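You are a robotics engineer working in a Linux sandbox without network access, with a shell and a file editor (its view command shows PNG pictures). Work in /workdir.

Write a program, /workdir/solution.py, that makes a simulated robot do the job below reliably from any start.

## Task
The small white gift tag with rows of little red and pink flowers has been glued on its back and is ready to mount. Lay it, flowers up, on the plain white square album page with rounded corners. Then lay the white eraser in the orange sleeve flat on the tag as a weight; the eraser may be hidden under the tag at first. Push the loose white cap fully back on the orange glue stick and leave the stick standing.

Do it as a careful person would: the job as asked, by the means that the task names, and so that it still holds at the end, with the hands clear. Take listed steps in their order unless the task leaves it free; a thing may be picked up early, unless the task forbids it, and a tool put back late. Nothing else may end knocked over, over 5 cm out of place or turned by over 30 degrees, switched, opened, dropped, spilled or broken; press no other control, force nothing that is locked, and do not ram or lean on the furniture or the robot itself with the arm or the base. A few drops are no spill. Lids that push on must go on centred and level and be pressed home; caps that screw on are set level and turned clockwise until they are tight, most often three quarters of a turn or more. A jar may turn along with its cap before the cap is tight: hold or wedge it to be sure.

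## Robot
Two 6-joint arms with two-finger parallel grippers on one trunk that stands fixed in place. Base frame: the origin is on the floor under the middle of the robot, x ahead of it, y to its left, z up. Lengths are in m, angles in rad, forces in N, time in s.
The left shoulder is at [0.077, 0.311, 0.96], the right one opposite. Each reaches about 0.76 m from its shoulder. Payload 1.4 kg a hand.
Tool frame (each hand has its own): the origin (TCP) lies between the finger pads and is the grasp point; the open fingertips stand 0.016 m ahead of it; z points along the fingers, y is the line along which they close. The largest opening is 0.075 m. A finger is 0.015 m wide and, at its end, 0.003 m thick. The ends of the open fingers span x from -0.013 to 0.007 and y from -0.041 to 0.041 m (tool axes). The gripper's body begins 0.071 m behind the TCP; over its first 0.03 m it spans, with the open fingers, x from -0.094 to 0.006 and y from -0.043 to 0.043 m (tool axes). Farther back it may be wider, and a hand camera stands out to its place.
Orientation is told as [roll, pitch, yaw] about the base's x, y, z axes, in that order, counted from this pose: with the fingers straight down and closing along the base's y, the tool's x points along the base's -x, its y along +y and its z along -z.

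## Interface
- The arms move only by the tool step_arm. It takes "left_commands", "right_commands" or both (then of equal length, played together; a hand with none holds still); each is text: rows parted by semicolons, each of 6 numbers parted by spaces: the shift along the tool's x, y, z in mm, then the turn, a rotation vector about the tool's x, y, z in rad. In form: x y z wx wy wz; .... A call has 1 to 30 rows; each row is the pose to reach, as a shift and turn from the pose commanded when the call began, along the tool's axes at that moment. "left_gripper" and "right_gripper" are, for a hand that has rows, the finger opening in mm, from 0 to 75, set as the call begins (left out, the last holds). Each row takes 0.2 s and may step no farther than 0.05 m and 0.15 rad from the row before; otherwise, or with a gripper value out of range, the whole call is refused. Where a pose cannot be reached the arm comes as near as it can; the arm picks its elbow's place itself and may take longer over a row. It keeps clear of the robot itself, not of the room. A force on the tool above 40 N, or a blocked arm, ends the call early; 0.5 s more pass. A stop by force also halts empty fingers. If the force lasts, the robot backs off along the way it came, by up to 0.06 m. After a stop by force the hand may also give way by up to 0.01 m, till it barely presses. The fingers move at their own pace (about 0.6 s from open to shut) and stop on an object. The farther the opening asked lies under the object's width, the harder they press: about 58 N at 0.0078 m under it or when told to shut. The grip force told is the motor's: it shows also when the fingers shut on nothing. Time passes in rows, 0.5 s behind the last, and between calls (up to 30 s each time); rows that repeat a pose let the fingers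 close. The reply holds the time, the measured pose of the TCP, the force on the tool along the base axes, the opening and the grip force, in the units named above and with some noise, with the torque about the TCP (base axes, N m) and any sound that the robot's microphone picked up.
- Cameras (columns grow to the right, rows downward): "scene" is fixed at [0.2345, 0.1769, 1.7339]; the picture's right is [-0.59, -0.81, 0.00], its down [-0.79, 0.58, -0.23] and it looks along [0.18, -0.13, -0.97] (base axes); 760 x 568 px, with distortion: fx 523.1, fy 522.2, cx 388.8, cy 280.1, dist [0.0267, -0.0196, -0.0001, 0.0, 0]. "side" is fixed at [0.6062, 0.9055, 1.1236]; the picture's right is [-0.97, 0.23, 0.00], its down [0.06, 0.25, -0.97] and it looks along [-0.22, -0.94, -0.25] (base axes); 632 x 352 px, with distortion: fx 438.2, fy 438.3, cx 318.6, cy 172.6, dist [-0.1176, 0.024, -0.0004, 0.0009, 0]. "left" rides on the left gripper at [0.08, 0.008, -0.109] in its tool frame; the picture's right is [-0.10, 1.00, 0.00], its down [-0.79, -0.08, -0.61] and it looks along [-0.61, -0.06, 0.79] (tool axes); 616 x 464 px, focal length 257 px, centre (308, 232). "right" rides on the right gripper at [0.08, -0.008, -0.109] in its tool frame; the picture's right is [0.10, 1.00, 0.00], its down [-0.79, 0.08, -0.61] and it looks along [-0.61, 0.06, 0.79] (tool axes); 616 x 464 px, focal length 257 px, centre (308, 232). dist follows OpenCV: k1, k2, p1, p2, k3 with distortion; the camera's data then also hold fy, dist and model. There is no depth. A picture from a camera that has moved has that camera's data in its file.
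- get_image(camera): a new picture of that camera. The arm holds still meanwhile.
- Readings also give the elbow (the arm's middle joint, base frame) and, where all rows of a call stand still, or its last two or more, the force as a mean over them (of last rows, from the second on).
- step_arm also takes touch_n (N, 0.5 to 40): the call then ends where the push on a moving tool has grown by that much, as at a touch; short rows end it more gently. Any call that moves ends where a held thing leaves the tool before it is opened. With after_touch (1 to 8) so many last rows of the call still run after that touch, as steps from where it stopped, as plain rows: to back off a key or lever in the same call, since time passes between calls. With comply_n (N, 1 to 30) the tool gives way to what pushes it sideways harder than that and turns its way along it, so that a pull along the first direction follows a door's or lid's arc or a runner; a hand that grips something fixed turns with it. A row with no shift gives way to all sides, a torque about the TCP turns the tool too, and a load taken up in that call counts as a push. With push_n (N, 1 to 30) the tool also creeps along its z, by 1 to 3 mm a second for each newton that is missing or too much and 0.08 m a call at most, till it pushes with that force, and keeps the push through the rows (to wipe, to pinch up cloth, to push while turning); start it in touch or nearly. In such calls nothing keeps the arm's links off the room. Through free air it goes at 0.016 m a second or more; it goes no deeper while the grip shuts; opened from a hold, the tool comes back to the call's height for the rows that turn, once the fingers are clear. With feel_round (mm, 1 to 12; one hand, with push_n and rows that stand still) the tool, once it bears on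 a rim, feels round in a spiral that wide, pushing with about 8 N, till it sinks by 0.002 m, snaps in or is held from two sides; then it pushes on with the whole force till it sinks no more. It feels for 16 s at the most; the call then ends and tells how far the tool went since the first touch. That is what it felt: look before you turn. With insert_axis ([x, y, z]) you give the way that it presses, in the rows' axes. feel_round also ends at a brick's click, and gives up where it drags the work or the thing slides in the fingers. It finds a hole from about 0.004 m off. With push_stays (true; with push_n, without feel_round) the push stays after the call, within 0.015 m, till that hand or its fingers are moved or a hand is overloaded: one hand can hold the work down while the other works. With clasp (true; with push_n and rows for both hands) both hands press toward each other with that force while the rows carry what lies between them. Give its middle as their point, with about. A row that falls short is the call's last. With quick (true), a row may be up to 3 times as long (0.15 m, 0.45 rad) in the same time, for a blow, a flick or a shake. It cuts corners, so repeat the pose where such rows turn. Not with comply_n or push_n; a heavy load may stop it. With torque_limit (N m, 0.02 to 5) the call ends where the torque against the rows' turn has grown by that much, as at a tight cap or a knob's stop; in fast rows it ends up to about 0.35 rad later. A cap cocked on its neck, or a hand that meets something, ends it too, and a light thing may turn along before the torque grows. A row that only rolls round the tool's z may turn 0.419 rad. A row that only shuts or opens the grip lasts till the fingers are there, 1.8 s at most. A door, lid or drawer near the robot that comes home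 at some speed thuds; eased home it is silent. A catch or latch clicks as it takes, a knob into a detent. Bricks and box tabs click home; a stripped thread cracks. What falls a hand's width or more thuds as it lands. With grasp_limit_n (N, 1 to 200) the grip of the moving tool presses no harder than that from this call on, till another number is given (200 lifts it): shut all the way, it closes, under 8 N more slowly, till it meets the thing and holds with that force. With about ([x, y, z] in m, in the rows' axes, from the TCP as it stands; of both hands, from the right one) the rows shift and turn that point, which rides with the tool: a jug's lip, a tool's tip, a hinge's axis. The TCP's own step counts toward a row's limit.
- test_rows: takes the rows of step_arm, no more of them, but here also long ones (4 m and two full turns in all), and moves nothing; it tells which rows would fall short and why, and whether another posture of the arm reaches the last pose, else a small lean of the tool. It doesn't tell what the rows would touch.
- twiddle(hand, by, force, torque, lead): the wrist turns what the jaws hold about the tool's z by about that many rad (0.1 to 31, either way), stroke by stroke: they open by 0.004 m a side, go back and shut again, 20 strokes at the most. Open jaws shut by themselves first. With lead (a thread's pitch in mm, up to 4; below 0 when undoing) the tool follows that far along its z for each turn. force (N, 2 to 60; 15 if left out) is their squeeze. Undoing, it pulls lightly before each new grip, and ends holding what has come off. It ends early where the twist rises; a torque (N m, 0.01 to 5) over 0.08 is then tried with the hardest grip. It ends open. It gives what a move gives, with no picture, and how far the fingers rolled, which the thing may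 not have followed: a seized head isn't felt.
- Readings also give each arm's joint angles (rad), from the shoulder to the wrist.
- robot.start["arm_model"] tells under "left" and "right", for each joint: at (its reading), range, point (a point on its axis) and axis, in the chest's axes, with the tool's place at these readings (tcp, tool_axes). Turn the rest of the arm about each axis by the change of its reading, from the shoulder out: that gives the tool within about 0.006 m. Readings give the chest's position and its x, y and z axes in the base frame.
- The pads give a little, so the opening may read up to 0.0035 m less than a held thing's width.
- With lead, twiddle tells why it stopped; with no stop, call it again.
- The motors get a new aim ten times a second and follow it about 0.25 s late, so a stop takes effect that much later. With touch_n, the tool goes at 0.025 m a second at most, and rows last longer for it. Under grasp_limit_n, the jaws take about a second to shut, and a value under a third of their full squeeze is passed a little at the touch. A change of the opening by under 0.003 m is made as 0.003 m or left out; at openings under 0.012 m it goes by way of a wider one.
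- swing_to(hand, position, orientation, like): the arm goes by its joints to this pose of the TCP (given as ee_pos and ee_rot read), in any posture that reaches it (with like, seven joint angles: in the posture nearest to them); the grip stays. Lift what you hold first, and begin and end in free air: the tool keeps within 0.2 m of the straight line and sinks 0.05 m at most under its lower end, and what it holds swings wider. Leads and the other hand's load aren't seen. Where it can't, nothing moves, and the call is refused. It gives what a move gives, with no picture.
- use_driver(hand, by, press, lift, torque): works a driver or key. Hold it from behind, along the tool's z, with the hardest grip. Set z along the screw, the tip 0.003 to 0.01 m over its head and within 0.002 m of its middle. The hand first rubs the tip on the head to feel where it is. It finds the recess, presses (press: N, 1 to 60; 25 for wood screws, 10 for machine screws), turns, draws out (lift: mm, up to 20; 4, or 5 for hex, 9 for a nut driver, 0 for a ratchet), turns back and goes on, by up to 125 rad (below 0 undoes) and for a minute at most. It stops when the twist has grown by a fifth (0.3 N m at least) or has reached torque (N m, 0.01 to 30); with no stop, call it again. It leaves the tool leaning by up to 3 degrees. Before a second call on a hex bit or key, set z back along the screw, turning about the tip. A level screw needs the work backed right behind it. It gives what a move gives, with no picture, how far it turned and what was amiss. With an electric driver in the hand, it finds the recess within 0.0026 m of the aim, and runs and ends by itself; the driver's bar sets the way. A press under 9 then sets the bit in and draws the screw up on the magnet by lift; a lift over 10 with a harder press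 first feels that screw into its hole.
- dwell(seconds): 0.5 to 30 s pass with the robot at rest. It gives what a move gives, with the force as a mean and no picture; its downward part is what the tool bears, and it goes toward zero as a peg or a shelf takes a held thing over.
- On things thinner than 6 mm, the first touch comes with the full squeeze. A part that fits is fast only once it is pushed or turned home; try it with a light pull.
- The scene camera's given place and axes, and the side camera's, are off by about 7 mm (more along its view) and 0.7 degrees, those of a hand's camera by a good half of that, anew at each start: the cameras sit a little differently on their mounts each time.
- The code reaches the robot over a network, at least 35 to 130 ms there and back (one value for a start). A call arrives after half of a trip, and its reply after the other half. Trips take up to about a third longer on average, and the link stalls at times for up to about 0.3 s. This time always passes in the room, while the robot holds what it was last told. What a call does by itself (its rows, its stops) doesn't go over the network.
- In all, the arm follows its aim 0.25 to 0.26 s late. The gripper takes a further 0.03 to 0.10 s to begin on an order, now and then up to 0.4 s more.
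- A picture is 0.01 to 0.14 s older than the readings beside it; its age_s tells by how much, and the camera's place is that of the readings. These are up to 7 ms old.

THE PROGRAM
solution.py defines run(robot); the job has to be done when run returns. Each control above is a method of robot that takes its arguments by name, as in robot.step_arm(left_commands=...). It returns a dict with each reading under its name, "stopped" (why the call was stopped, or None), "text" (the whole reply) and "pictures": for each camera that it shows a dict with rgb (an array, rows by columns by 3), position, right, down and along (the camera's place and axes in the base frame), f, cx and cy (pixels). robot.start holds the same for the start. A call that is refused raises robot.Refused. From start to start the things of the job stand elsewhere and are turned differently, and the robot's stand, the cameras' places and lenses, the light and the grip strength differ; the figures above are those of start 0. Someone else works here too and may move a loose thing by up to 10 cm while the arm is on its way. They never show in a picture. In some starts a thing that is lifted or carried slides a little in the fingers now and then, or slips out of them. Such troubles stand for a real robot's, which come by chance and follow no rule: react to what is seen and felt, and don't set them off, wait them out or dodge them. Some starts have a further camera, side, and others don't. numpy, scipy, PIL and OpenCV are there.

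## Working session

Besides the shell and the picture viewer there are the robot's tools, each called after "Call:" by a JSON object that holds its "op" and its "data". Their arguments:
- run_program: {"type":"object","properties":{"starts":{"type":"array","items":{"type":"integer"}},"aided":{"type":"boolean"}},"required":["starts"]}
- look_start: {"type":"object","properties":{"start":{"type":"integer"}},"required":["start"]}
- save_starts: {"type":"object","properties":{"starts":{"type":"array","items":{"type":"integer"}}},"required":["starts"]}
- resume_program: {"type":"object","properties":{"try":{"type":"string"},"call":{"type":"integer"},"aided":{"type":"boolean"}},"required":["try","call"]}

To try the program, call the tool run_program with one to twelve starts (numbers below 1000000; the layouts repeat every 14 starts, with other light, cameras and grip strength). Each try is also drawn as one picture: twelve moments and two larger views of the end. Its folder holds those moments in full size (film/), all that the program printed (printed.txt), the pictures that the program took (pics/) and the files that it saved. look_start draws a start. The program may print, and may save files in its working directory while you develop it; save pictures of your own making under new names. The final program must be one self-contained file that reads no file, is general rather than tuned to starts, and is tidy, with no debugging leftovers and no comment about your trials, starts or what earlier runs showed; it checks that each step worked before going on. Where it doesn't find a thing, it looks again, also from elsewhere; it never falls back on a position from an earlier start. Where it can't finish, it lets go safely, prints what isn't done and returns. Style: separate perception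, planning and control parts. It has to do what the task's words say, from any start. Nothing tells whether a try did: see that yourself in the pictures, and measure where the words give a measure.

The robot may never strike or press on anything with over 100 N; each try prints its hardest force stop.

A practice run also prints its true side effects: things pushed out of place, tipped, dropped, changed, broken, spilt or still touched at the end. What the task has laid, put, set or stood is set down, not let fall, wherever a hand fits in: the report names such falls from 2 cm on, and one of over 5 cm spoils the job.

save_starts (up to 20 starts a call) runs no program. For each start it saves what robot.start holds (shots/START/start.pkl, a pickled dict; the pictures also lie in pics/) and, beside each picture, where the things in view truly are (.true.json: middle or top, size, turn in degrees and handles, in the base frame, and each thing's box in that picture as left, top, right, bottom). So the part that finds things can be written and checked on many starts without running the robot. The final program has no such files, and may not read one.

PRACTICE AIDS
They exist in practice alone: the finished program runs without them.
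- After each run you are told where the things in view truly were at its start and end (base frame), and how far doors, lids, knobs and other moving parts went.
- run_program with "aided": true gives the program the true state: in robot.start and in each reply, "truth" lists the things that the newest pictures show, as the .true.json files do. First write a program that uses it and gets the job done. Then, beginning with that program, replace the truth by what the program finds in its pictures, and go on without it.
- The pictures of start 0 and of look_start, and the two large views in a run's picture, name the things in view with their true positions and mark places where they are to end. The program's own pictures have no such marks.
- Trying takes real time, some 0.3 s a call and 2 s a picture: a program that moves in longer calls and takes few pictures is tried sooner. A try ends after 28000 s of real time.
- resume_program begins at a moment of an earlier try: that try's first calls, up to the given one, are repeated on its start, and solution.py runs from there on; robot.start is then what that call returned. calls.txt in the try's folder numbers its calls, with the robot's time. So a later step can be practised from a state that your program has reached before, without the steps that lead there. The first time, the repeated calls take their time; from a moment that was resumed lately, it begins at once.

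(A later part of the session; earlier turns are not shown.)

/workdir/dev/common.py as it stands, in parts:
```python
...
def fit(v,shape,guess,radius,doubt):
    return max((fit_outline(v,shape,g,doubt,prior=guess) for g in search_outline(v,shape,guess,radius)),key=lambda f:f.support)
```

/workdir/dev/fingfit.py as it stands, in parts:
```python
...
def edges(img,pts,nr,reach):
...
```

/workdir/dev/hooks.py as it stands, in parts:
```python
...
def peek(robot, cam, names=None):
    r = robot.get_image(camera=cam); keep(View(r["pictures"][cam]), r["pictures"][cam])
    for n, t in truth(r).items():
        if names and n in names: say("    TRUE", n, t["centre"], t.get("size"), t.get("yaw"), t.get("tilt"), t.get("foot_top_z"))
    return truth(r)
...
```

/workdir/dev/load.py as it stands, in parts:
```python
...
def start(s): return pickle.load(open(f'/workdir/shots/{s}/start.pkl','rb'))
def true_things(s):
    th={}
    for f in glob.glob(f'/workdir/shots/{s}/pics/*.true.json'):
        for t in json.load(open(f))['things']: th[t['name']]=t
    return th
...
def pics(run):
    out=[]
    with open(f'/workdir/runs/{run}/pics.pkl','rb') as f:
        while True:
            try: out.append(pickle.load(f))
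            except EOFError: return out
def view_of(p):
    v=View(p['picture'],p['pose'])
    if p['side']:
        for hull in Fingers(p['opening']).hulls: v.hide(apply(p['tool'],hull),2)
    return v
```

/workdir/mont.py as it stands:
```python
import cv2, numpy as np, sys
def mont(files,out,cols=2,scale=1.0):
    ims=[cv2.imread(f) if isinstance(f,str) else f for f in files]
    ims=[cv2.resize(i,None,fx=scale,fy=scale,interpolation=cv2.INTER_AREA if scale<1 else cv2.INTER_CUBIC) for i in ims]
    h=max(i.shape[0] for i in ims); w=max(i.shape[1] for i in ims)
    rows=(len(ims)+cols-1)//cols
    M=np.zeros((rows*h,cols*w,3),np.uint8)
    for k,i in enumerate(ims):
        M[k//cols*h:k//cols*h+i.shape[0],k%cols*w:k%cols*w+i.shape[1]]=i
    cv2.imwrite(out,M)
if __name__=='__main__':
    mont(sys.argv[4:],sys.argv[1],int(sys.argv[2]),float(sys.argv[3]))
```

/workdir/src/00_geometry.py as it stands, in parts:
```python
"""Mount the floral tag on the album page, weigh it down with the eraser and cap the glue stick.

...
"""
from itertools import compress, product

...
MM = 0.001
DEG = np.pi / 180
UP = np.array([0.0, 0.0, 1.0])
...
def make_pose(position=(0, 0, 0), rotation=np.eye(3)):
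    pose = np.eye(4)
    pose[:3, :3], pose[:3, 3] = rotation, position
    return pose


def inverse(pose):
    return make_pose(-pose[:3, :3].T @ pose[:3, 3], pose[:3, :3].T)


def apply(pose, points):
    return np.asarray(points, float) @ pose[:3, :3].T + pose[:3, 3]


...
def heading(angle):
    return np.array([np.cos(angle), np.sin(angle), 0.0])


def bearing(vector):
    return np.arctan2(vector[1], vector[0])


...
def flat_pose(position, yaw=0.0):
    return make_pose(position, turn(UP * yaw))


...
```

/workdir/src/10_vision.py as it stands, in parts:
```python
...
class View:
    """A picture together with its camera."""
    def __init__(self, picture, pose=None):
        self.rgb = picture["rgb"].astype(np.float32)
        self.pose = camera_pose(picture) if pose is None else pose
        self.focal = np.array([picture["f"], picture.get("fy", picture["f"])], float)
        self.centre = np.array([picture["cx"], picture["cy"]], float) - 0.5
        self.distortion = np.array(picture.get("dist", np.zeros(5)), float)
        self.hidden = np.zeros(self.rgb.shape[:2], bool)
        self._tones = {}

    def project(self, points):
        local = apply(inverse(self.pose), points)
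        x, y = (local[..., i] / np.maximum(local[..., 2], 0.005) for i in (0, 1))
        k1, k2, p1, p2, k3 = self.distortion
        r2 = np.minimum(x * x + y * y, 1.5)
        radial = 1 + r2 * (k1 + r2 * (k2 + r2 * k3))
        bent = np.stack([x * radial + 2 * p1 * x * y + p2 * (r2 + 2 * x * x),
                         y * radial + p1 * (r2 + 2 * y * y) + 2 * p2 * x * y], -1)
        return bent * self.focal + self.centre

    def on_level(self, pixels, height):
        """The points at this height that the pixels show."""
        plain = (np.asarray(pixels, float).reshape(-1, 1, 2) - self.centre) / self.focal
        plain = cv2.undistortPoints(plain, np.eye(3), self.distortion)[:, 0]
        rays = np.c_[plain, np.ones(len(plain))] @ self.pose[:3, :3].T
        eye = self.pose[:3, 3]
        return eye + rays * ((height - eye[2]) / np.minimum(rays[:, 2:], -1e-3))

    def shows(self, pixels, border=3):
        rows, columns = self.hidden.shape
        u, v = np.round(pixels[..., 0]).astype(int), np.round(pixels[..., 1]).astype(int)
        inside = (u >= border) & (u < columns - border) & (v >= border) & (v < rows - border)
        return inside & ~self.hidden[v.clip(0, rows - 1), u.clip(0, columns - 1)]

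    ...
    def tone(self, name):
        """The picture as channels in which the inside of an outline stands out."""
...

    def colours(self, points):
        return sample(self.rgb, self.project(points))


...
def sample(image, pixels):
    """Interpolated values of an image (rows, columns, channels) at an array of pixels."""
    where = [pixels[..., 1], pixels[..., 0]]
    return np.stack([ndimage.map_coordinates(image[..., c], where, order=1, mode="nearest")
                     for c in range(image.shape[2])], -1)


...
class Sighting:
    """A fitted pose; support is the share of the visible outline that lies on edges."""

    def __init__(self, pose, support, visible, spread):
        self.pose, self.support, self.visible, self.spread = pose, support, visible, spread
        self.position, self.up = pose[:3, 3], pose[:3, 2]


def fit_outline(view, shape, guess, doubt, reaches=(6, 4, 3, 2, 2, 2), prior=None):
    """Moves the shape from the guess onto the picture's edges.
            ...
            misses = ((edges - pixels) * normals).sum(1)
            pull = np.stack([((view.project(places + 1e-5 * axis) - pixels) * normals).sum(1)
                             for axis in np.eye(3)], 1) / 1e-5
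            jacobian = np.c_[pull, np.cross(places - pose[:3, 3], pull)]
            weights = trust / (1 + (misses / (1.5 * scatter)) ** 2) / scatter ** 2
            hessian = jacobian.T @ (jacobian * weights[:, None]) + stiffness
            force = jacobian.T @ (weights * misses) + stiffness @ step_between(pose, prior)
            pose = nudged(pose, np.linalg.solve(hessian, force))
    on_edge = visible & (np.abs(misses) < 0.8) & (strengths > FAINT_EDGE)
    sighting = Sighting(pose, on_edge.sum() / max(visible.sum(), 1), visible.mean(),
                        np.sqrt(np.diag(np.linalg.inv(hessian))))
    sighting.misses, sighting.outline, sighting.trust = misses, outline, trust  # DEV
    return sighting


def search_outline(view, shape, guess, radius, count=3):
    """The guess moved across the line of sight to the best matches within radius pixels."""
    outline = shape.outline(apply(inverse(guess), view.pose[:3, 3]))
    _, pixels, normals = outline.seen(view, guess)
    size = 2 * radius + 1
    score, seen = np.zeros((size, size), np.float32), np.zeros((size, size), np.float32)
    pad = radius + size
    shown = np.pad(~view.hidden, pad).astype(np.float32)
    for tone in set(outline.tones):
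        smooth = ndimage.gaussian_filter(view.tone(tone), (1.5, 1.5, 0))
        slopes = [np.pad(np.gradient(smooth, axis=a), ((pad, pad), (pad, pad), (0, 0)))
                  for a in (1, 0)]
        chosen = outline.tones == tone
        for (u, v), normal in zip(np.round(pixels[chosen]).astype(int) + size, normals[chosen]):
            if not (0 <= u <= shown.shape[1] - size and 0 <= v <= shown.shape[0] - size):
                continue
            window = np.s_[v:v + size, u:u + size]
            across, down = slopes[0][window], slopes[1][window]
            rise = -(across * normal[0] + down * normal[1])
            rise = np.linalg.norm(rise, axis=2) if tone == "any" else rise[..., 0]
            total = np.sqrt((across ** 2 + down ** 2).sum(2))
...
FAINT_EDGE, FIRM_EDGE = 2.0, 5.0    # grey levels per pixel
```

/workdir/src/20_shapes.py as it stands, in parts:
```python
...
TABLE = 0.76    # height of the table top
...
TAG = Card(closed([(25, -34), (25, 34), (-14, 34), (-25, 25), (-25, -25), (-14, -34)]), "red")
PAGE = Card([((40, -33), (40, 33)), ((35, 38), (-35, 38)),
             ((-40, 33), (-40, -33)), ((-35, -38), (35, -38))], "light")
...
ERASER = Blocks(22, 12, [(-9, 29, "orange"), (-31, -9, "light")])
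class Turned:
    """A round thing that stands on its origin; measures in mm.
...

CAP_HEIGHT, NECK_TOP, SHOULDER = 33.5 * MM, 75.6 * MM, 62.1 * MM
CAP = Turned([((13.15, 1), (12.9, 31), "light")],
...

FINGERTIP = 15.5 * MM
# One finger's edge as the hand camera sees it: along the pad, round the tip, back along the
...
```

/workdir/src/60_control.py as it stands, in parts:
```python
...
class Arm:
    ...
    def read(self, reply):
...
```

```bash
cd /workdir; cat dev/e11.py; cat > dev/t11.py <<'E'
from load import *
def top(view,z,box=(.28,.82,-.55,.5),res=.002):
    xs=np.arange(box[1],box[0],-res); ys=np.arange(box[3],box[2],-res)
    X,Y=np.meshgrid(xs,ys,indexing='ij'); P=np.stack([X,Y,np.full_like(X,z)],-1)
    px=view.project(P).astype(np.float32)
    return cv2.remap(view.rgb,px[...,0],px[...,1],cv2.INTER_LINEAR)
ims=[]
for s in (0,2,5,6,8,12,15,17,23,25,30,38):
    im=top(View(start(s)['pictures']['scene']),TABLE).astype('uint8')[...,::-1].copy(); cv2.putText(im,str(s),(5,20),0,.7,(0,255,0),2); ims.append(im)
mont(ims,'v/a.png',3,1)
E
python3 dev/t11.py
```

```text
def run(robot):
    T=truth(robot.start); tag=flat_pose(T['floral tag']['centre']); page=flat_pose(T['album page']['centre'],T['album page']['yaw']*DEG)
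    L=Arm(robot,'left'); R=Arm(robot,'right'); N=['floral tag','album page']
    dip,H={1:(31,-2.5),3:(60,-2.5),5:(45,-2.5),7:(60,1),9:(60,1),10:(45,1),11:(60,2),13:(70,1)}[layout(T)]
    go(R,make_pose([.3,-.45,1.0],FINGERS_DOWN))
    pick_tag(L,tag)
    b=bearing(page[:3,3]-L.kinematics.base); h=b+wrapped(yaw_of(page)-b,np.pi/2)
    def pl(x,z,w,s=0,d=31): return tip_pose(page[:3,3]*[1,1,0]+x*MM*heading(h)+(TABLE+z*MM)*UP,hand_axes(h,d*DEG,90*DEG),w*MM,s*MM)
    L.move(pl(-20,55,0),hold=1)
    page=L.level_by(find(L,PAGE,page).pose,.7604); h=b+wrapped(yaw_of(page)-b,np.pi/2)
    L.move(pl(-9,30,0),hold=1)
    page=L.level_by(find(L,PAGE,page,20).pose,.7604); h=b+wrapped(yaw_of(page)-b,np.pi/2)
    L.settle(pl(-9,22,0),(1.5*MM,1.5*MM))
    L.grip(8*MM,3)
    L.move(pl(-22,19,14,10,(31+dip)/2),pace=.003,opening=14*MM)
    L.move(pl(-24,14,14,8,dip),pace=.003,hold=1)
    def state(tag):
        t=peek(robot,'scene',N); low=apply(L.pose,[0,-L.opening/2-3*MM,FINGERTIP]); inner=apply(L.pose,[0,-L.opening/2,FINGERTIP])
        f=t.get('floral tag'); p=t.get('album page')
        res(tag,'low %.1f inner z %.1f x %.1f'%((low[2]-.7604)/MM,(inner[2]-.7604)/MM,(inner-page[:3,3])@heading(h)/MM),'tag',f and (f['centre'],f['tilt'],f['foot_top_z']),'page',p and (p['centre'],p['foot_top_z']))
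        return f
    res('dip',dip,'H',H)
    page=L.level_by(find(L,PAGE,page,10).pose,.7604)
    z=H+3*np.cos(dip*DEG); x=-25+7*np.cos(dip*DEG)
    L.move(pl(x,z,14,0,dip),pace=.002,hold=1); state('down')
    for k in range(8):
        x-=2; L.move(pl(x,z,14,0,dip),pace=.001,hold=1); f=state('back')
        if f is None or f['tilt']==0: break
    L.move(pl(x-15,30,14,0,dip),pace=.005,hold=1); L.look(); state('end')
```

View /workdir/v/a.png

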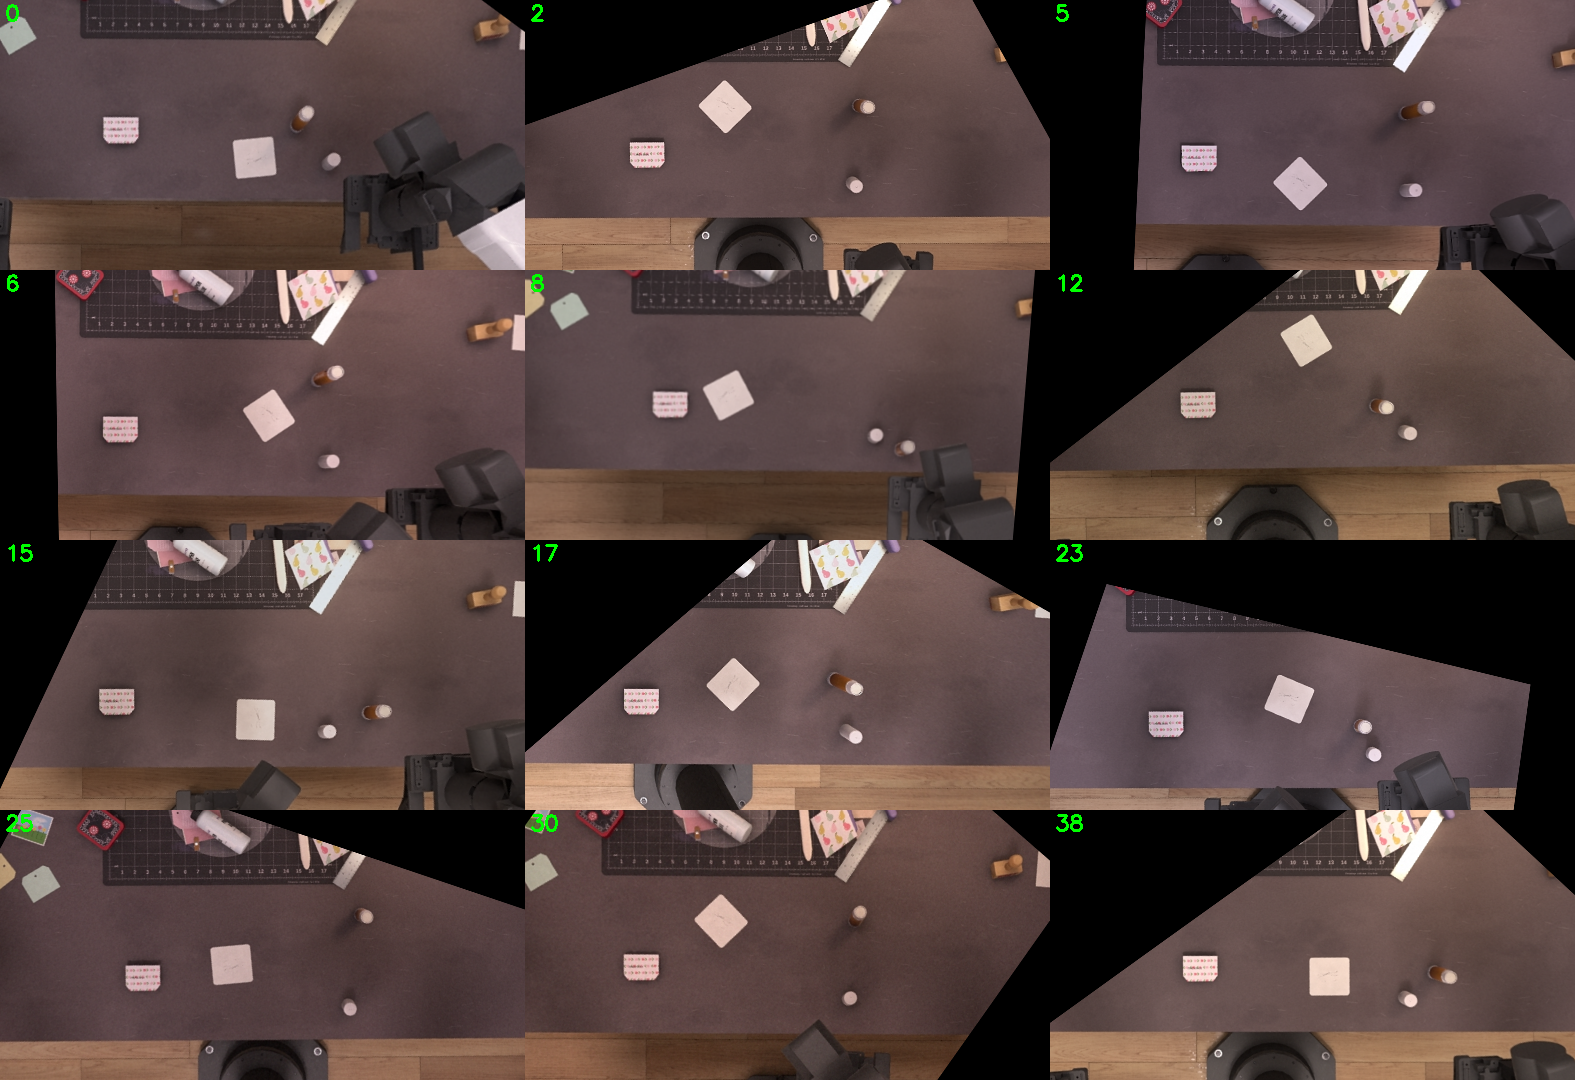

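```bash
cd /workdir; ls runs | tr '\n' ' '; cat > dev/t12.py <<'E'
from load import *
ims=[]
for run in sorted(os.listdir('runs')):
    if run[:3] in ('011','012','014','015') and os.path.exists(f'runs/{run}/pics.pkl'):
        P=pics(run); l=[p for p in P if p['side']=='left']; s=[p for p in P if not p['side']]
        if not s: continue
        a=l[-1]['picture']['rgb'][20:300,130:480,::-1].copy(); cv2.putText(a,run,(5,20),0,.6,(0,255,0),2)
        v=View(s[-1]['picture']); xs=np.arange(.72,.37,-.00125); ys=np.arange(.32,-.12,-.00125)
        X,Y=np.meshgrid(xs,ys,indexing='ij'); px=v.project(np.stack([X,Y,X*0+TABLE],-1)).astype('f4')
        ims+=[a,cv2.remap(v.rgb,px[...,0],px[...,1],1).astype('uint8')[...,::-1]]
print(len(ims)); mont(ims[:12],'v/a.png',4,1.1)
E
python3 dev/t12.py
```

```text
002_start0 003_start2 004_start2 005_start1 005_start2 005_start3 005_start4 007_start2 008_start2 008_start5 009_start2 010_start2 011_start3 011_start5 012_start3 013_start0 014_start1 015_start1 015_start10 015_start13 015_start3 015_start7 016_start0 017_start0 018_start1 018_start10 018_start3 019_start1 019_start3 020_start1 020_start3 021_start0 022_start1 022_start3 023_start3 024_start3 025_start1 025_start3 12
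```

View /workdir/v/a.png

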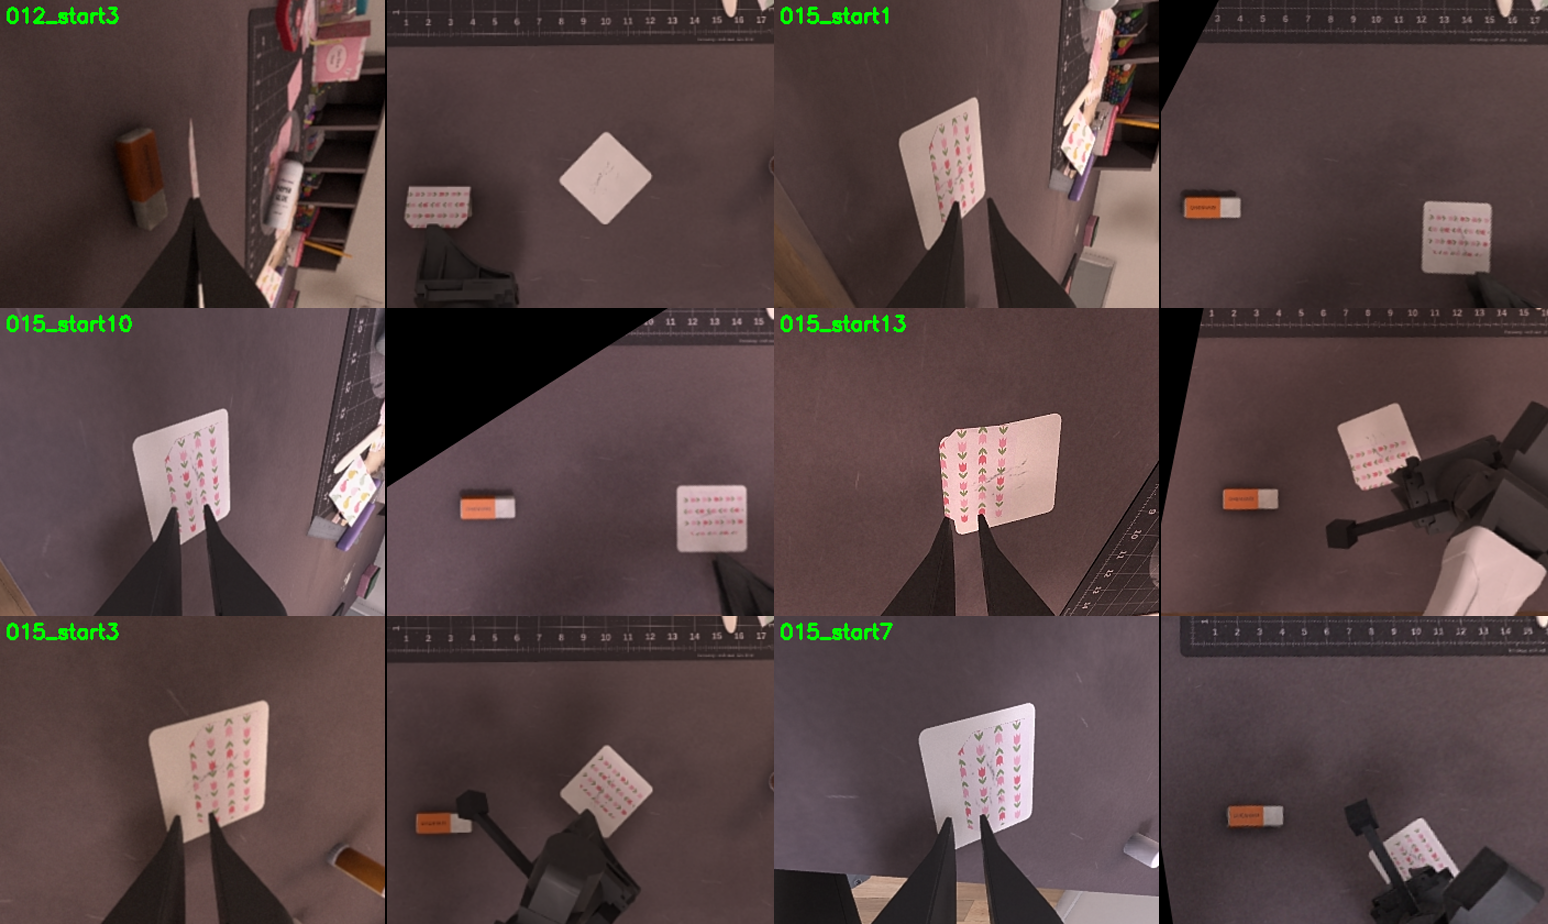

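```bash
cd /workdir; python3 - <<'E'
s=open('src/20_shapes.py').read()
old=s[s.index('CAP_HEIGHT, NECK_TOP, SHOULDER'):s.index('FINGERTIP = ')]
new='''CAP_RADIUS, CAP_HEIGHT, NECK_TOP = 13.15 * MM, 33.5 * MM, 75.6 * MM
SEATED_DEPTH = 11.6 * MM    # how far the neck reaches into the cap when the cap is home
BODY_WALLS = [((13.7, 0), (13.7, 8), "light"), ((12.8, 11), (12.8, 59), "any")]
BODY_RIMS = [((13.7, 0), "near", -1, "light"), ((13, 8.9), "near", -1, "not blue"),
             ((12.8, 62.1), "near", 1, "not blue")]
CAP = Turned([((13.15, 1), (12.9, 31), "light")],
             [((13.1, 0), "near", -1, "light"), ((12.5, 33), "far", 1, "light")])
STICK = Turned(BODY_WALLS + [((11.4, 69), (11.4, 75), "any")],
               BODY_RIMS + [((11.5, 75.6), "near", -1, "light"), ((11.5, 75.6), "far", 1, "any")])
CAPPED_STICK = Turned(BODY_WALLS + [((13.15, 65), (12.9, 95), "light")],
                      BODY_RIMS + [((12.5, 97), "far", 1, "light")])
BODY = Turned(BODY_WALLS, BODY_RIMS)

'''
open('src/20_shapes.py','w').write(s.replace(old,new))
E
cat > src/30_finding.py <<'E'

# ======================================================================================
# Perception: finding the things
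# ======================================================================================

WORK_AREA = np.array([[0.26, -0.52], [0.80, 0.48]])    # what the arms can reach of the table


class TopView:
    """A level plane as a camera shows it, on a grid whose columns run along x and rows along y."""

    def __init__(self, view, height, area=WORK_AREA, step=1.5 * MM):
        self.corner, self.step, self.height = area[0], step, height
        x, y = np.meshgrid(*(np.arange(low, high, step) for low, high in area.T))
        self.places = np.stack([x, y, np.full_like(x, height)], -1)
        pixels = view.project(self.places).astype(np.float32)
        self.valid = view.shows(pixels) & (apply(inverse(view.pose), self.places)[..., 2] > 0.03)
        self.rgb = cv2.remap(view.smooth, pixels[..., 0], pixels[..., 1], cv2.INTER_LINEAR)

    def box(self, cells):
        """The pose and the size of the smallest rectangle round the cells; x is its short way."""
        middle, size, angle = cv2.minAreaRect(np.float32(cells))
        pose = flat_pose([*(self.corner + np.array(middle) * self.step), self.height],
                         (angle + 90 * (size[0] > size[1])) * DEG)
        return pose, (np.sort(size) + 1) * self.step

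    def patches(self, mask):
        mask = cv2.morphologyEx(np.uint8(mask & self.valid), cv2.MORPH_CLOSE, np.ones((3, 3)))
        contours = cv2.findContours(mask, cv2.RETR_EXTERNAL, cv2.CHAIN_APPROX_SIMPLE)[0]
        return [self.box(contour) for contour in contours]


class Patches:
    """The white and the orange patches on the table, as first hints of where things are."""

    def __init__(self, view):
        top = TopView(view, TABLE)
        self.table = np.median(top.rgb[top.valid], axis=0) if top.valid.any() else np.ones(3)
        shade = top.rgb / self.table
        self.white = top.patches(shade[..., 2] > 1.3)
        self.orange = top.patches(is_orange(shade) & (shade[..., 0] > 0.8))


def is_orange(shade):
    """Shades are colours divided by the table's colour."""
    return shade[..., 0] > 1.55 * shade[..., 2]


def is_white(shade):
    return (shade[..., 2] > 1.1) & ~is_orange(shade)


def redness(rgb):
    return (rgb[..., 0] - rgb[..., 1]) / (rgb[..., 0] + rgb[..., 1] + 1)


def grid(xs, ys, height=0.0):
    """Points over a rectangle, from (low, high) in mm."""
    return MM * np.array([[x, y, height] for x in np.arange(*xs, 1.5) for y in np.arange(*ys, 1.5)])


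def wall_points(view, pose, radius, heights):
    """Points on the side of a round thing that faces the camera."""
    toward = bearing(apply(inverse(pose), view.pose[:3, 3]))
    return apply(pose, [MM * (radius * heading(toward + angle) + height * UP)
                        for angle in np.linspace(-0.9, 0.9, 7) for height in np.arange(*heights, 3)])


class Kind:
    """How one of the job's things is recognised. Its origin rests at the given height."""

    def __init__(self, name, shape, height, doubt):
        self.name, self.shape, self.height, self.doubt = name, shape, height, np.array(doubt)

    def raised(self, view, pose, height):
        """The pose of a thing whose part at this height above its origin made a patch at pose."""
        place = view.on_level(view.project(pose[:3, 3]), self.height + height)[0]
        return make_pose(place - height * UP, pose[:3, :3])


class CardKind(Kind):
    def __init__(self, name, shape, height, flowered):
        super().__init__(name, shape, height, [0.015] * 3 + [3 * DEG, 3 * DEG, 10 * DEG])
        self.size, self.flowered = np.sort(np.ptp(shape.corners, axis=0)[:2]), flowered

    def guesses(self, view):
        for pose, size in view.patches.white:
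            if np.all(np.abs(size / self.size - 1) < 0.25):
                pose = self.raised(view, pose, 0)
                yield pose
                yield pose @ flat_pose([0, 0, 0], np.pi if self.flowered else np.pi / 2)

    def looks_right(self, view, pose):
        colours = view.colours(apply(pose, grid((-20, 20), (-27, 27))))
        if len(colours) < 50 or is_white(colours / view.patches.table).mean() < 0.6:
            return False
        return not self.flowered or np.ptp(np.percentile(redness(colours), [20, 90])) > 0.022


class EraserKind(Kind):
    def __init__(self):
        super().__init__("eraser", ERASER, TABLE, [0.012] * 3 + [0.7 * DEG, 0.7 * DEG, 10 * DEG])

    def guesses(self, view):
        for pose, size in view.patches.orange:
            if 15 * MM < size[0] < 50 * MM and 28 * MM < size[1] < 65 * MM:
                pose = self.raised(view, pose, 10 * MM)
                for yaw in np.arange(4) * np.pi / 2:
                    yield pose @ flat_pose(-10 * MM * heading(yaw), yaw)

    def looks_right(self, view, pose):
        sleeve, rubber = (view.colours(apply(pose, grid(xs, (-7, 8), 12))) / view.patches.table
                          for xs in ((-5, 26), (-28, -12)))
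        return (min(len(sleeve), len(rubber)) > 10 and is_orange(sleeve).mean() > 0.6
                and is_orange(rubber).mean() < 0.3)


class RoundKind(Kind):
    """A round thing on its foot, white at the height `white`, with or without the orange body."""

    def __init__(self, name, shape, white, orange):
        super().__init__(name, shape, TABLE, [0.012] * 3 + [1 * DEG, 1 * DEG, 1e-3])
        self.white, self.orange = white, orange

    def guesses(self, view):
        for pose, size in view.patches.white:
            if 12 * MM < size[0] < 65 * MM and size[1] < 160 * MM:
                guess = flat_pose(self.raised(view, pose, self.white)[:3, 3])
                depth = np.linalg.norm(guess[:3, 3] - view.pose[:3, 3])
                yield from search_outline(view, self.shape, guess, int(0.012 * view.focal[0] / depth), 2)

    def looks_right(self, view, pose):
        wall = view.colours(wall_points(view, pose, 12.8, (14, 58) if self.orange else (4, 32)))
        below = view.colours(wall_points(view, pose, 12.8, (-30, -4)))
        if len(wall) < 10:
            return False
        share, beneath = (is_orange(c / view.patches.table).sum() / max(len(c), 1) for c in (wall, below))
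        return share > 0.35 if self.orange else share < 0.2 and is_white(wall / view.patches.table).mean() > 0.4


TAG_KIND = CardKind("floral tag", TAG, TABLE + 12.4 * MM, flowered=True)
PAGE_KIND = CardKind("album page", PAGE, TABLE + 0.4 * MM, flowered=False)
ERASER_KIND = EraserKind()
CAP_KIND = RoundKind("cap", CAP, 22 * MM, orange=False)
STICK_KIND = RoundKind("glue stick", STICK, 71 * MM, orange=True)
CAPPED_KIND = RoundKind("capped glue stick", CAPPED_STICK, 85 * MM, orange=True)


def best_fit(view, kind, guesses, enough):
    fits = [fit_outline(view, kind.shape, guess, kind.doubt) for guess in guesses]
    fits = [fit for fit in fits if fit.support > enough and fit.visible > 0.4
            and abs(fit.position[2] - kind.height) < 0.03 and kind.looks_right(view, fit.pose)]
    return max(fits, key=lambda fit: fit.support, default=None)


def locate(view, kind, expected=None, radius=40):
    """The thing's sighting, sought round the expected pose and then in the whole picture."""
    near = [] if expected is None else search_outline(view, kind.shape, expected, radius)
    return best_fit(view, kind, near, 0.7) or best_fit(view, kind, kind.guesses(view), 0.6)
E
python3 - <<'E'
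s=open('/workdir/src/10_vision.py').read()
s=s.replace('''        self._tones = {}

''','''        self._tones = {}

    @cached_property
    def smooth(self):
        return cv2.GaussianBlur(self.rgb, (0, 0), 0.6)

    @cached_property
    def patches(self):
        return Patches(self)

''').replace('''        return sample(self.rgb, self.project(points))
''','''        """The colours at those of the points that the picture shows."""
        pixels = self.project(points)
        return sample(self.smooth, pixels[self.shows(pixels)])
''')
open('/workdir/src/10_vision.py','w').write(s)
s=open('/workdir/src/00_geometry.py').read()
s=s.replace('from itertools','from functools import cached_property\nfrom itertools')
open('/workdir/src/00_geometry.py','w').write(s)
E
cat > dev/t13.py <<'E'
from load import *
import time
N={'floral tag':TAG_KIND,'album page':PAGE_KIND,'glue stick':STICK_KIND,'glue stick cap':CAP_KIND,'eraser':ERASER_KIND}
for s in range(int(sys.argv[1]),int(sys.argv[2])):
    st=start(s); T=true_things(s); v=View(st['pictures']['scene']); out=[]; t0=time.time()
    for n,k in N.items():
        f=locate(v,k)
        if f is None: out.append('%-22s'%'-'); continue
        d=(f.position-T[n]['centre'])/MM if n in T else np.zeros(3)
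        out.append('%.2f (%4.0f %4.0f %3.0f)%s'%(f.support,d[0],d[1],(f.position[2]-k.height)/MM,'!!' if np.hypot(*d[:2])>32 else '  '))
    print('%2d'%s,*out,'%.1f'%(time.time()-t0))
E
python3 dev/t13.py 0 40
```

```text
 0 1.00 (   2   -3  17)   1.00 (   1   -2  13)   0.91 (   9  -10 -11)   1.00 (   7  -10 -14)   -                      1.0
 1 1.00 ( -12    9  13)   1.00 ( -14    9  12)   0.87 ( -19  -11  -7)   1.00 ( -16    3   4)   -                      1.0
 2 1.00 (  14   -5  -0)   1.00 (  13   -4  -3)   0.94 (  14   -5   0)   1.00 (  11   -8 -19)   -                      0.9
 3 1.00 ( -14   -5  -2)   1.00 ( -13   -4  -7)   -                      0.98 ( -14   -8 -26)   -                      1.4
 4 1.00 (   6  -12   5)   1.00 (   4  -34 -26)!! 0.90 (   1  -37 -15)!! 0.93 (   4  -20  -2)   -                      0.6
 5 1.00 (   3   -3  13)   1.00 (   1   -3  12)   0.88 (   4  -20 -11)   1.00 (   0  -13  -4)   -                      0.8
 6 1.00 (   1    1   6)   1.00 (  -2    3   4)   0.85 (  -1   -4  -7)   1.00 (  -2   -2  -7)   -                      1.0
 7 1.00 (  -9    6   2)   1.00 (  -8    6  -0)   -                      0.97 (  -6    0  -7)   -                      0.9
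 8 1.00 (   1   -2  -3)   1.00 (  -0   -1  -4)   -                      0.83 (   3   -5 -30)   -                      1.1
 9 1.00 (  -1  -16   0)   1.00 (  -4  -17  -1)   0.85 (  -5  -21  -7)   1.00 (  -6  -22 -14)   -                      0.5
10 1.00 (  -4   -4  -6)   1.00 (   1    3   9)   0.91 ( -13  -15 -26)   0.93 (  -7   -4 -12)   -                      0.4
11 1.00 (  -7   -0   6)   1.00 ( -11    4  13)   0.88 (  -8   -9 -12)   0.97 (  -9   -7 -15)   -                      0.8
12 1.00 (   3   -6   8)   1.00 (   5   -4   6)   0.92 (   7   -5   9)   1.00 (   7  -10  -7)   -                      0.9
13 1.00 (   4    9   3)   1.00 (   4   10  -1)   0.80 (   6    5 -12)   1.00 (   5    6 -12)   -                      0.8
14 1.00 (   1   -6   9)   1.00 (   2   -2  15)   0.96 (   2   -5  10)   1.00 (   2  -11  -8)   -                      0.8
15 1.00 (  -3    5  10)   1.00 (  -3    6   9)   0.94 (  -2    3   5)   0.98 (  -2    1  -4)   -                      0.8
16 1.00 (  -8   -3  -3)   1.00 (  -9   -3  -5)   0.88 (  -2  -13 -26)   1.00 (  -7   -7 -17)   -                      1.0
17 1.00 (   3    9   3)   1.00 (   2   10   2)   0.93 (  -3    2  -8)   1.00 (  -3    5  -8)   -                      0.5
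18 1.00 (  -7   -2   4)   1.00 (  -6   -0   1)   0.95 (  -5   -2   1)   1.00 ( -10   -5 -24)   -                      1.5
19 1.00 (  -6    3  -1)   1.00 (  -5    4  -7)   -                      -                      -                      0.9
20 1.00 (   4    9  12)   1.00 (   3   12   7)   0.73 (   5    7 -12)   1.00 (   3    9 -11)   -                      0.8
21 1.00 (  -6   13  11)   1.00 (  -3   13   3)   0.80 (   4    5 -14)   0.95 (   3    5 -19)   -                      0.7
22 1.00 (   9    2  12)   1.00 (  10    2   8)   0.82 (  14   -4  -3)   1.00 (  13   -2  -6)   -                      1.1
23 1.00 (   4    5   0)   1.00 (   4    6  -3)   -                      1.00 (  57   21  -7)!! -                      0.6
24 1.00 (  11    5  16)   1.00 (   7    5  10)   0.88 (   4   -0  -0)   0.98 (   3   -2 -10)   -                      1.0
25 1.00 ( -12    2   1)   1.00 ( -12    4  -5)   -                      0.73 ( 300  265   5)!! -                      1.3
26 1.00 (   0  -16 -14)   1.00 (   0  -15 -16)   -                      -                      -                      1.1
27 1.00 (   7    2  17)   1.00 (   5    3  11)   0.87 (   4    3  11)   1.00 (   3    1  -5)   -                      0.8
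28 1.00 (   6    7   7)   1.00 (   8   -3 -21)   0.95 (  10    8   5)   1.00 (  10    3  -4)   -                      1.1
29 1.00 (  12  -11  16)   1.00 (  14  -11  12)   0.85 (  17  -18   4)   1.00 (  17  -21 -11)   -                      1.4
30 1.00 (   5    2  10)   1.00 (  -1   -1  26)   0.77 (   4    2  -6)   0.98 ( 178  -20 -24)!! -                      1.2
31 1.00 ( -15  -10   7)   1.00 ( -14   -8   3)   -                      0.97 ( -12  -10 -17)   -                      0.8
32 1.00 (   5   -9  -1)   1.00 (   8   -8  -9)   0.90 (   9  -17 -16)   0.98 (   9  -15 -19)   -                      1.0
33 1.00 (   5   11  14)   1.00 (   5   11   9)   0.89 (  10    0 -12)   -                      -                      1.1
34 1.00 (   5   -5   4)   1.00 (   3   -5   4)   0.84 (   5   -8 -15)   0.98 ( 175   -1 -14)!! -                      1.3
35 1.00 ( -14   -2   5)   1.00 ( -12   -3   4)   0.93 (  -6  -19 -19)   0.95 (  -9  -11 -13)   -                      0.7
36 1.00 (  -8   -7  -5)   1.00 (  -6  -12  24)   -                      1.00 (  -9   -8 -23)   -                      0.7
37 1.00 (   2   -1  10)   1.00 (  -1    1   3)   0.94 (  -1    2   9)   1.00 (  36    8 -20)!! -                      0.8
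38 1.00 (   7  -10   3)   1.00 (  10   -3  29)   0.93 (   5  -12  -4)   1.00 (   3  -15 -18)   -                      0.6
39 1.00 ( -11    7   4)   1.00 ( -12    7  -1)   0.85 (  -9   -2 -23)   1.00 ( -13    1 -21)   -                      0.8
```

```bash
cd /workdir; python3 - <<'E'
s=open('src/10_vision.py').read()
s=s.replace('''    """A fitted pose; support is the share of the visible outline that lies on edges."""

    def __init__(self, pose, support, visible, spread):
        self.pose, self.support, self.visible, self.spread = pose, support, visible, spread
''','''    """A fitted pose. Support is the share of the visible outline that lies on edges, and
    quality the same with each point counted by how well it does."""

    def __init__(self, pose, support, quality, visible):
        self.pose, self.support, self.quality, self.visible = pose, support, quality, visible
''')
s=s.replace('''    on_edge = visible & (np.abs(misses) < 0.8) & (strengths > FAINT_EDGE)
    sighting = Sighting(pose, on_edge.sum() / max(visible.sum(), 1), visible.mean(),
                        np.sqrt(np.diag(np.linalg.inv(hessian))))
    sighting.misses, sighting.outline, sighting.trust = misses, outline, trust  # DEV
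    return sighting
''','''    shares = (visible & (strengths > FAINT_EDGE)) / max(visible.sum(), 1)
    return Sighting(pose, shares @ (np.abs(misses) < 0.8), shares @ (1 / (1 + (misses / 0.4) ** 2)),
                    visible.mean())
''')
s=s.replace('''        smooth = ndimage.gaussian_filter(view.tone(tone), (1.5, 1.5, 0))
        slopes = [np.pad(np.gradient(smooth, axis=a), ((pad, pad), (pad, pad), (0, 0)))
                  for a in (1, 0)]
''','''        slopes = [np.pad(slope, ((pad, pad), (pad, pad), (0, 0))) for slope in view.slopes(tone)]
''')
s=s.replace('''        self._tones = {}

    @cached''','''        self._tones, self._slopes = {}, {}

    @cached''')
s=s.replace('''    def colours(self''','''    def slopes(self, name):
        """How a tone changes from column to column and from row to row."""
        if name not in self._slopes:
            self._slopes[name] = np.gradient(ndimage.gaussian_filter(self.tone(name), (1.5, 1.5, 0)),
                                             axis=(1, 0))
        return self._slopes[name]

    def colours(self''')
open('src/10_vision.py','w').write(s)
s=open('src/30_finding.py').read()
s=s.replace('''        return make_pose(place - height * UP, pose[:3, :3])

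''','''        return make_pose(place - height * UP, pose[:3, :3])

    def variants(self, pose):
        """The poses that are hard to tell from this one."""
        return [pose]

''',1)
s=s.replace('''                pose = self.raised(view, pose, 0)
                yield pose
                yield pose @ flat_pose([0, 0, 0], np.pi if self.flowered else np.pi / 2)
''','''                yield self.raised(view, pose, 0)

    def variants(self, pose):
        return [pose, pose @ flat_pose([0, 0, 0], np.pi if self.flowered else np.pi / 2)]
''')
s=s.replace('''        below = view.colours(wall_points(view, pose, 12.8, (-30, -4)))
        if len(wall) < 10:
            return False
        share, beneath = (is_orange(c / view.patches.table).sum() / max(len(c), 1) for c in (wall, below))
        return share > 0.35 if self.orange else share < 0.2 and is_white(wall / view.patches.table).mean() > 0.4
''','''        shade = wall / view.patches.table
        return len(wall) > 10 and (is_orange(shade) if self.orange else is_white(shade)).mean() > 0.4
''')
s=s[:s.index('def best_fit')]+'''def sightings(view, kind, guesses, enough):
    """The fits from these guesses that look like the thing, the best one first."""
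    fits = [fit_outline(view, kind.shape, variant, kind.doubt)
            for guess in guesses for variant in kind.variants(guess)]
    fits = [fit for fit in fits if fit.support > enough and fit.visible > 0.4
            and abs(fit.position[2] - kind.height) < 0.035 and kind.looks_right(view, fit.pose)]
    return sorted(fits, key=lambda fit: -fit.quality)


def locate(view, kind, expected=None, radius=40):
    """The thing's sighting, sought round the expected pose and then in the whole picture."""
    near = [] if expected is None else search_outline(view, kind.shape, expected, radius)
    found = sightings(view, kind, near, 0.75) or sightings(view, kind, kind.guesses(view), 0.65)
    return found[0] if found else None
'''
open('src/30_finding.py','w').write(s)
E
cat > dev/t14.py <<'E'
from load import *
N={'floral tag':TAG_KIND,'album page':PAGE_KIND,'glue stick':STICK_KIND,'glue stick cap':CAP_KIND,'eraser':ERASER_KIND}
for spec in sys.argv[1:]:
  run,ks=spec.split(':'); P=pics(run); T=true_things(int(run.split('start')[1]))
  for i in eval(ks):
    if not P[i]['side']: continue
    v=view_of(P[i]); out=[]
    for n,k in N.items():
        F=sightings(v,k,k.guesses(v),.55)
        if not F: out.append('%-27s'%'-'); continue
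        f=F[0]; d=(f.position-T[n]['centre'])/MM
        out.append('%.2f %.2f/%.2f (%3.0f %3.0f %3.0f)%s'%(f.support,f.quality,F[1].quality if len(F)>1 else 0,d[0],d[1],(f.position[2]-k.height)/MM,'!!' if np.hypot(*d[:2])>25 else ''))
    print(run[:3],i,*out)
E
python3 dev/t14.py '015_start1:range(6)' '015_start13:range(6)' '015_start7:range(6)' '025_start1:range(6)' '025_start3:range(6)' '018_start10:range(6)' '017_start0:range(4)'
```

```text
015 0 -                           -                           -                           0.58 0.46/0.41 (308  55   5)!! -                          
015 1 1.00 0.90/0.72 ( -8  -3  -0) 0.66 0.61/0.00 ( 43 257  -3)!! -                           0.69 0.52/0.48 (300 112  13)!! -                          
015 2 1.00 0.94/0.69 ( -8  -2  -0) 0.95 0.78/0.55 ( 53 258  -1)!! -                           0.68 0.58/0.57 (195 207  15)!! -                          
015 3 -                           1.00 0.98/0.71 (-13 -12   5) -                           0.72 0.46/0.42 (256   0   6)!! -                          
015 4 -                           -                           -                           0.58 0.43/0.43 (242   8  -6)!! -                          
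015 5 -                           1.00 0.98/0.90 (-11 -13  -0) -                           0.68 0.46/0.00 (195  37  14)!! -                          
015 0 1.00 0.93/0.66 (  1  -1  -7) -                           -                           -                           -                          
015 1 1.00 0.91/0.67 (  5  -4  -1) 0.63 0.59/0.00 (-42 129  -4)!! -                           -                           -                          
015 2 1.00 0.95/0.75 (  5  -3  -0) 0.64 0.60/0.55 (-34 129  -1)!! -                           -                           -                          
015 3 -                           -                           -                           -                           -                          
015 4 -                           -                           -                           -                           -                          
015 5 -                           0.58 0.52/0.00 ( -2  15  -4) -                           -                           -                          
015 0 1.00 0.94/0.68 ( -0   1   3) -                           -                           0.73 0.50/0.00 (326  27   6)!! -                          
015 1 1.00 0.91/0.67 ( -3  -0  -1) 0.64 0.59/0.00 ( 63 168  -4)!! -                           0.70 0.57/0.43 (253 124  14)!! -                          
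015 2 1.00 0.94/0.74 ( -3   1  -0) 0.87 0.70/0.70 (323 -144   3)!! -                           0.70 0.61/0.61 (197 186  15)!! -                          
015 3 -                           1.00 0.99/0.76 ( -3  -1   1) -                           0.85 0.82/0.00 (  2   1  -1) -                          
015 4 -                           -                           -                           -                           -                          
015 5 -                           1.00 0.98/0.77 (  0  -2  -0) -                           0.87 0.82/0.00 (  6  -1  -1) -                          
025 0 -                           1.00 0.99/0.88 (  7  -0  -0) 0.89 0.68/0.00 ( -2   1  -1) 1.00 0.93/0.93 (  1   2  -0) -                          
025 1 1.00 0.95/0.74 ( 17 -18   2) 1.00 0.99/0.99 (  6   0  -3) 0.99 0.76/0.46 ( -3  -4  -1) 0.97 0.87/0.87 ( -0  -1   0) -                          
025 2 -                           0.92 0.81/0.72 (117 436 -31)!! 0.94 0.67/0.64 ( -2  -1  -1) 0.97 0.89/0.89 ( -0   1   0) -                          
025 3 -                           1.00 0.99/0.96 (  5  -1   1) 0.95 0.69/0.00 ( -3  -1  -0) 1.00 0.90/0.90 (  0  -0   0) -                          
025 4 -                           1.00 0.99/0.86 ( 11  -2   1) -                           0.59 0.52/0.00 (321   5  11)!! -                          
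025 5 -                           1.00 0.99/0.90 ( 11  -1   4) -                           -                           -                          
025 0 0.63 0.53/0.49 (251 -373  12)!! 1.00 0.98/0.84 (  0  -3   0) 0.96 0.82/0.49 (  5  -1   1) 0.70 0.53/0.44 (279  13 -16)!! -                          
025 1 1.00 0.92/0.73 (-11 -14   2) 1.00 0.98/0.96 ( -5   1  -1) -                           1.00 0.94/0.53 (  1   2  -1) -                          
025 2 -                           1.00 0.97/0.97 ( -5   2  -1) -                           0.97 0.89/0.89 (  1   3  -0) -                          
025 3 -                           1.00 0.97/0.91 ( -5   2  -0) -                           0.92 0.84/0.43 (  1   2   0) -                          
025 4 -                           1.00 0.98/0.84 ( -3  -2   1) -                           -                           -                          
025 5 -                           1.00 0.99/0.85 ( -1  -1   2) -                           -                           -                          
018 0 -                           1.00 0.99/0.85 (  8  -1  -2) 0.74 0.60/0.00 (  1  -1  -1) 1.00 0.93/0.93 (  2   1  -1) -                          
018 1 -                           1.00 0.98/0.93 (  9   1  -0) 0.74 0.56/0.00 (  3   1  -2) 0.98 0.94/0.94 (  3   3  -1) -                          
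018 2 1.00 0.97/0.78 ( 16 -10   0) 1.00 0.99/0.92 (  7  -0  -1) 0.72 0.50/0.00 (  1   3  -6) 0.93 0.89/0.54 (  1   3  -1) -                          
018 3 0.65 0.57/0.53 (246 -386   6)!! -                           0.97 0.79/0.00 (  4   0  -1) 0.60 0.40/0.39 (126 -77 -10)!! -                          
018 4 -                           1.00 0.99/0.86 (  9  -1  -3) 0.80 0.61/0.00 (  1  -1  -1) 0.98 0.94/0.00 (  2   2  -2) -                          
018 5 -                           1.00 0.98/0.98 ( 10   1   1) -                           1.00 0.93/0.51 (  4   4  -1) -                          
```

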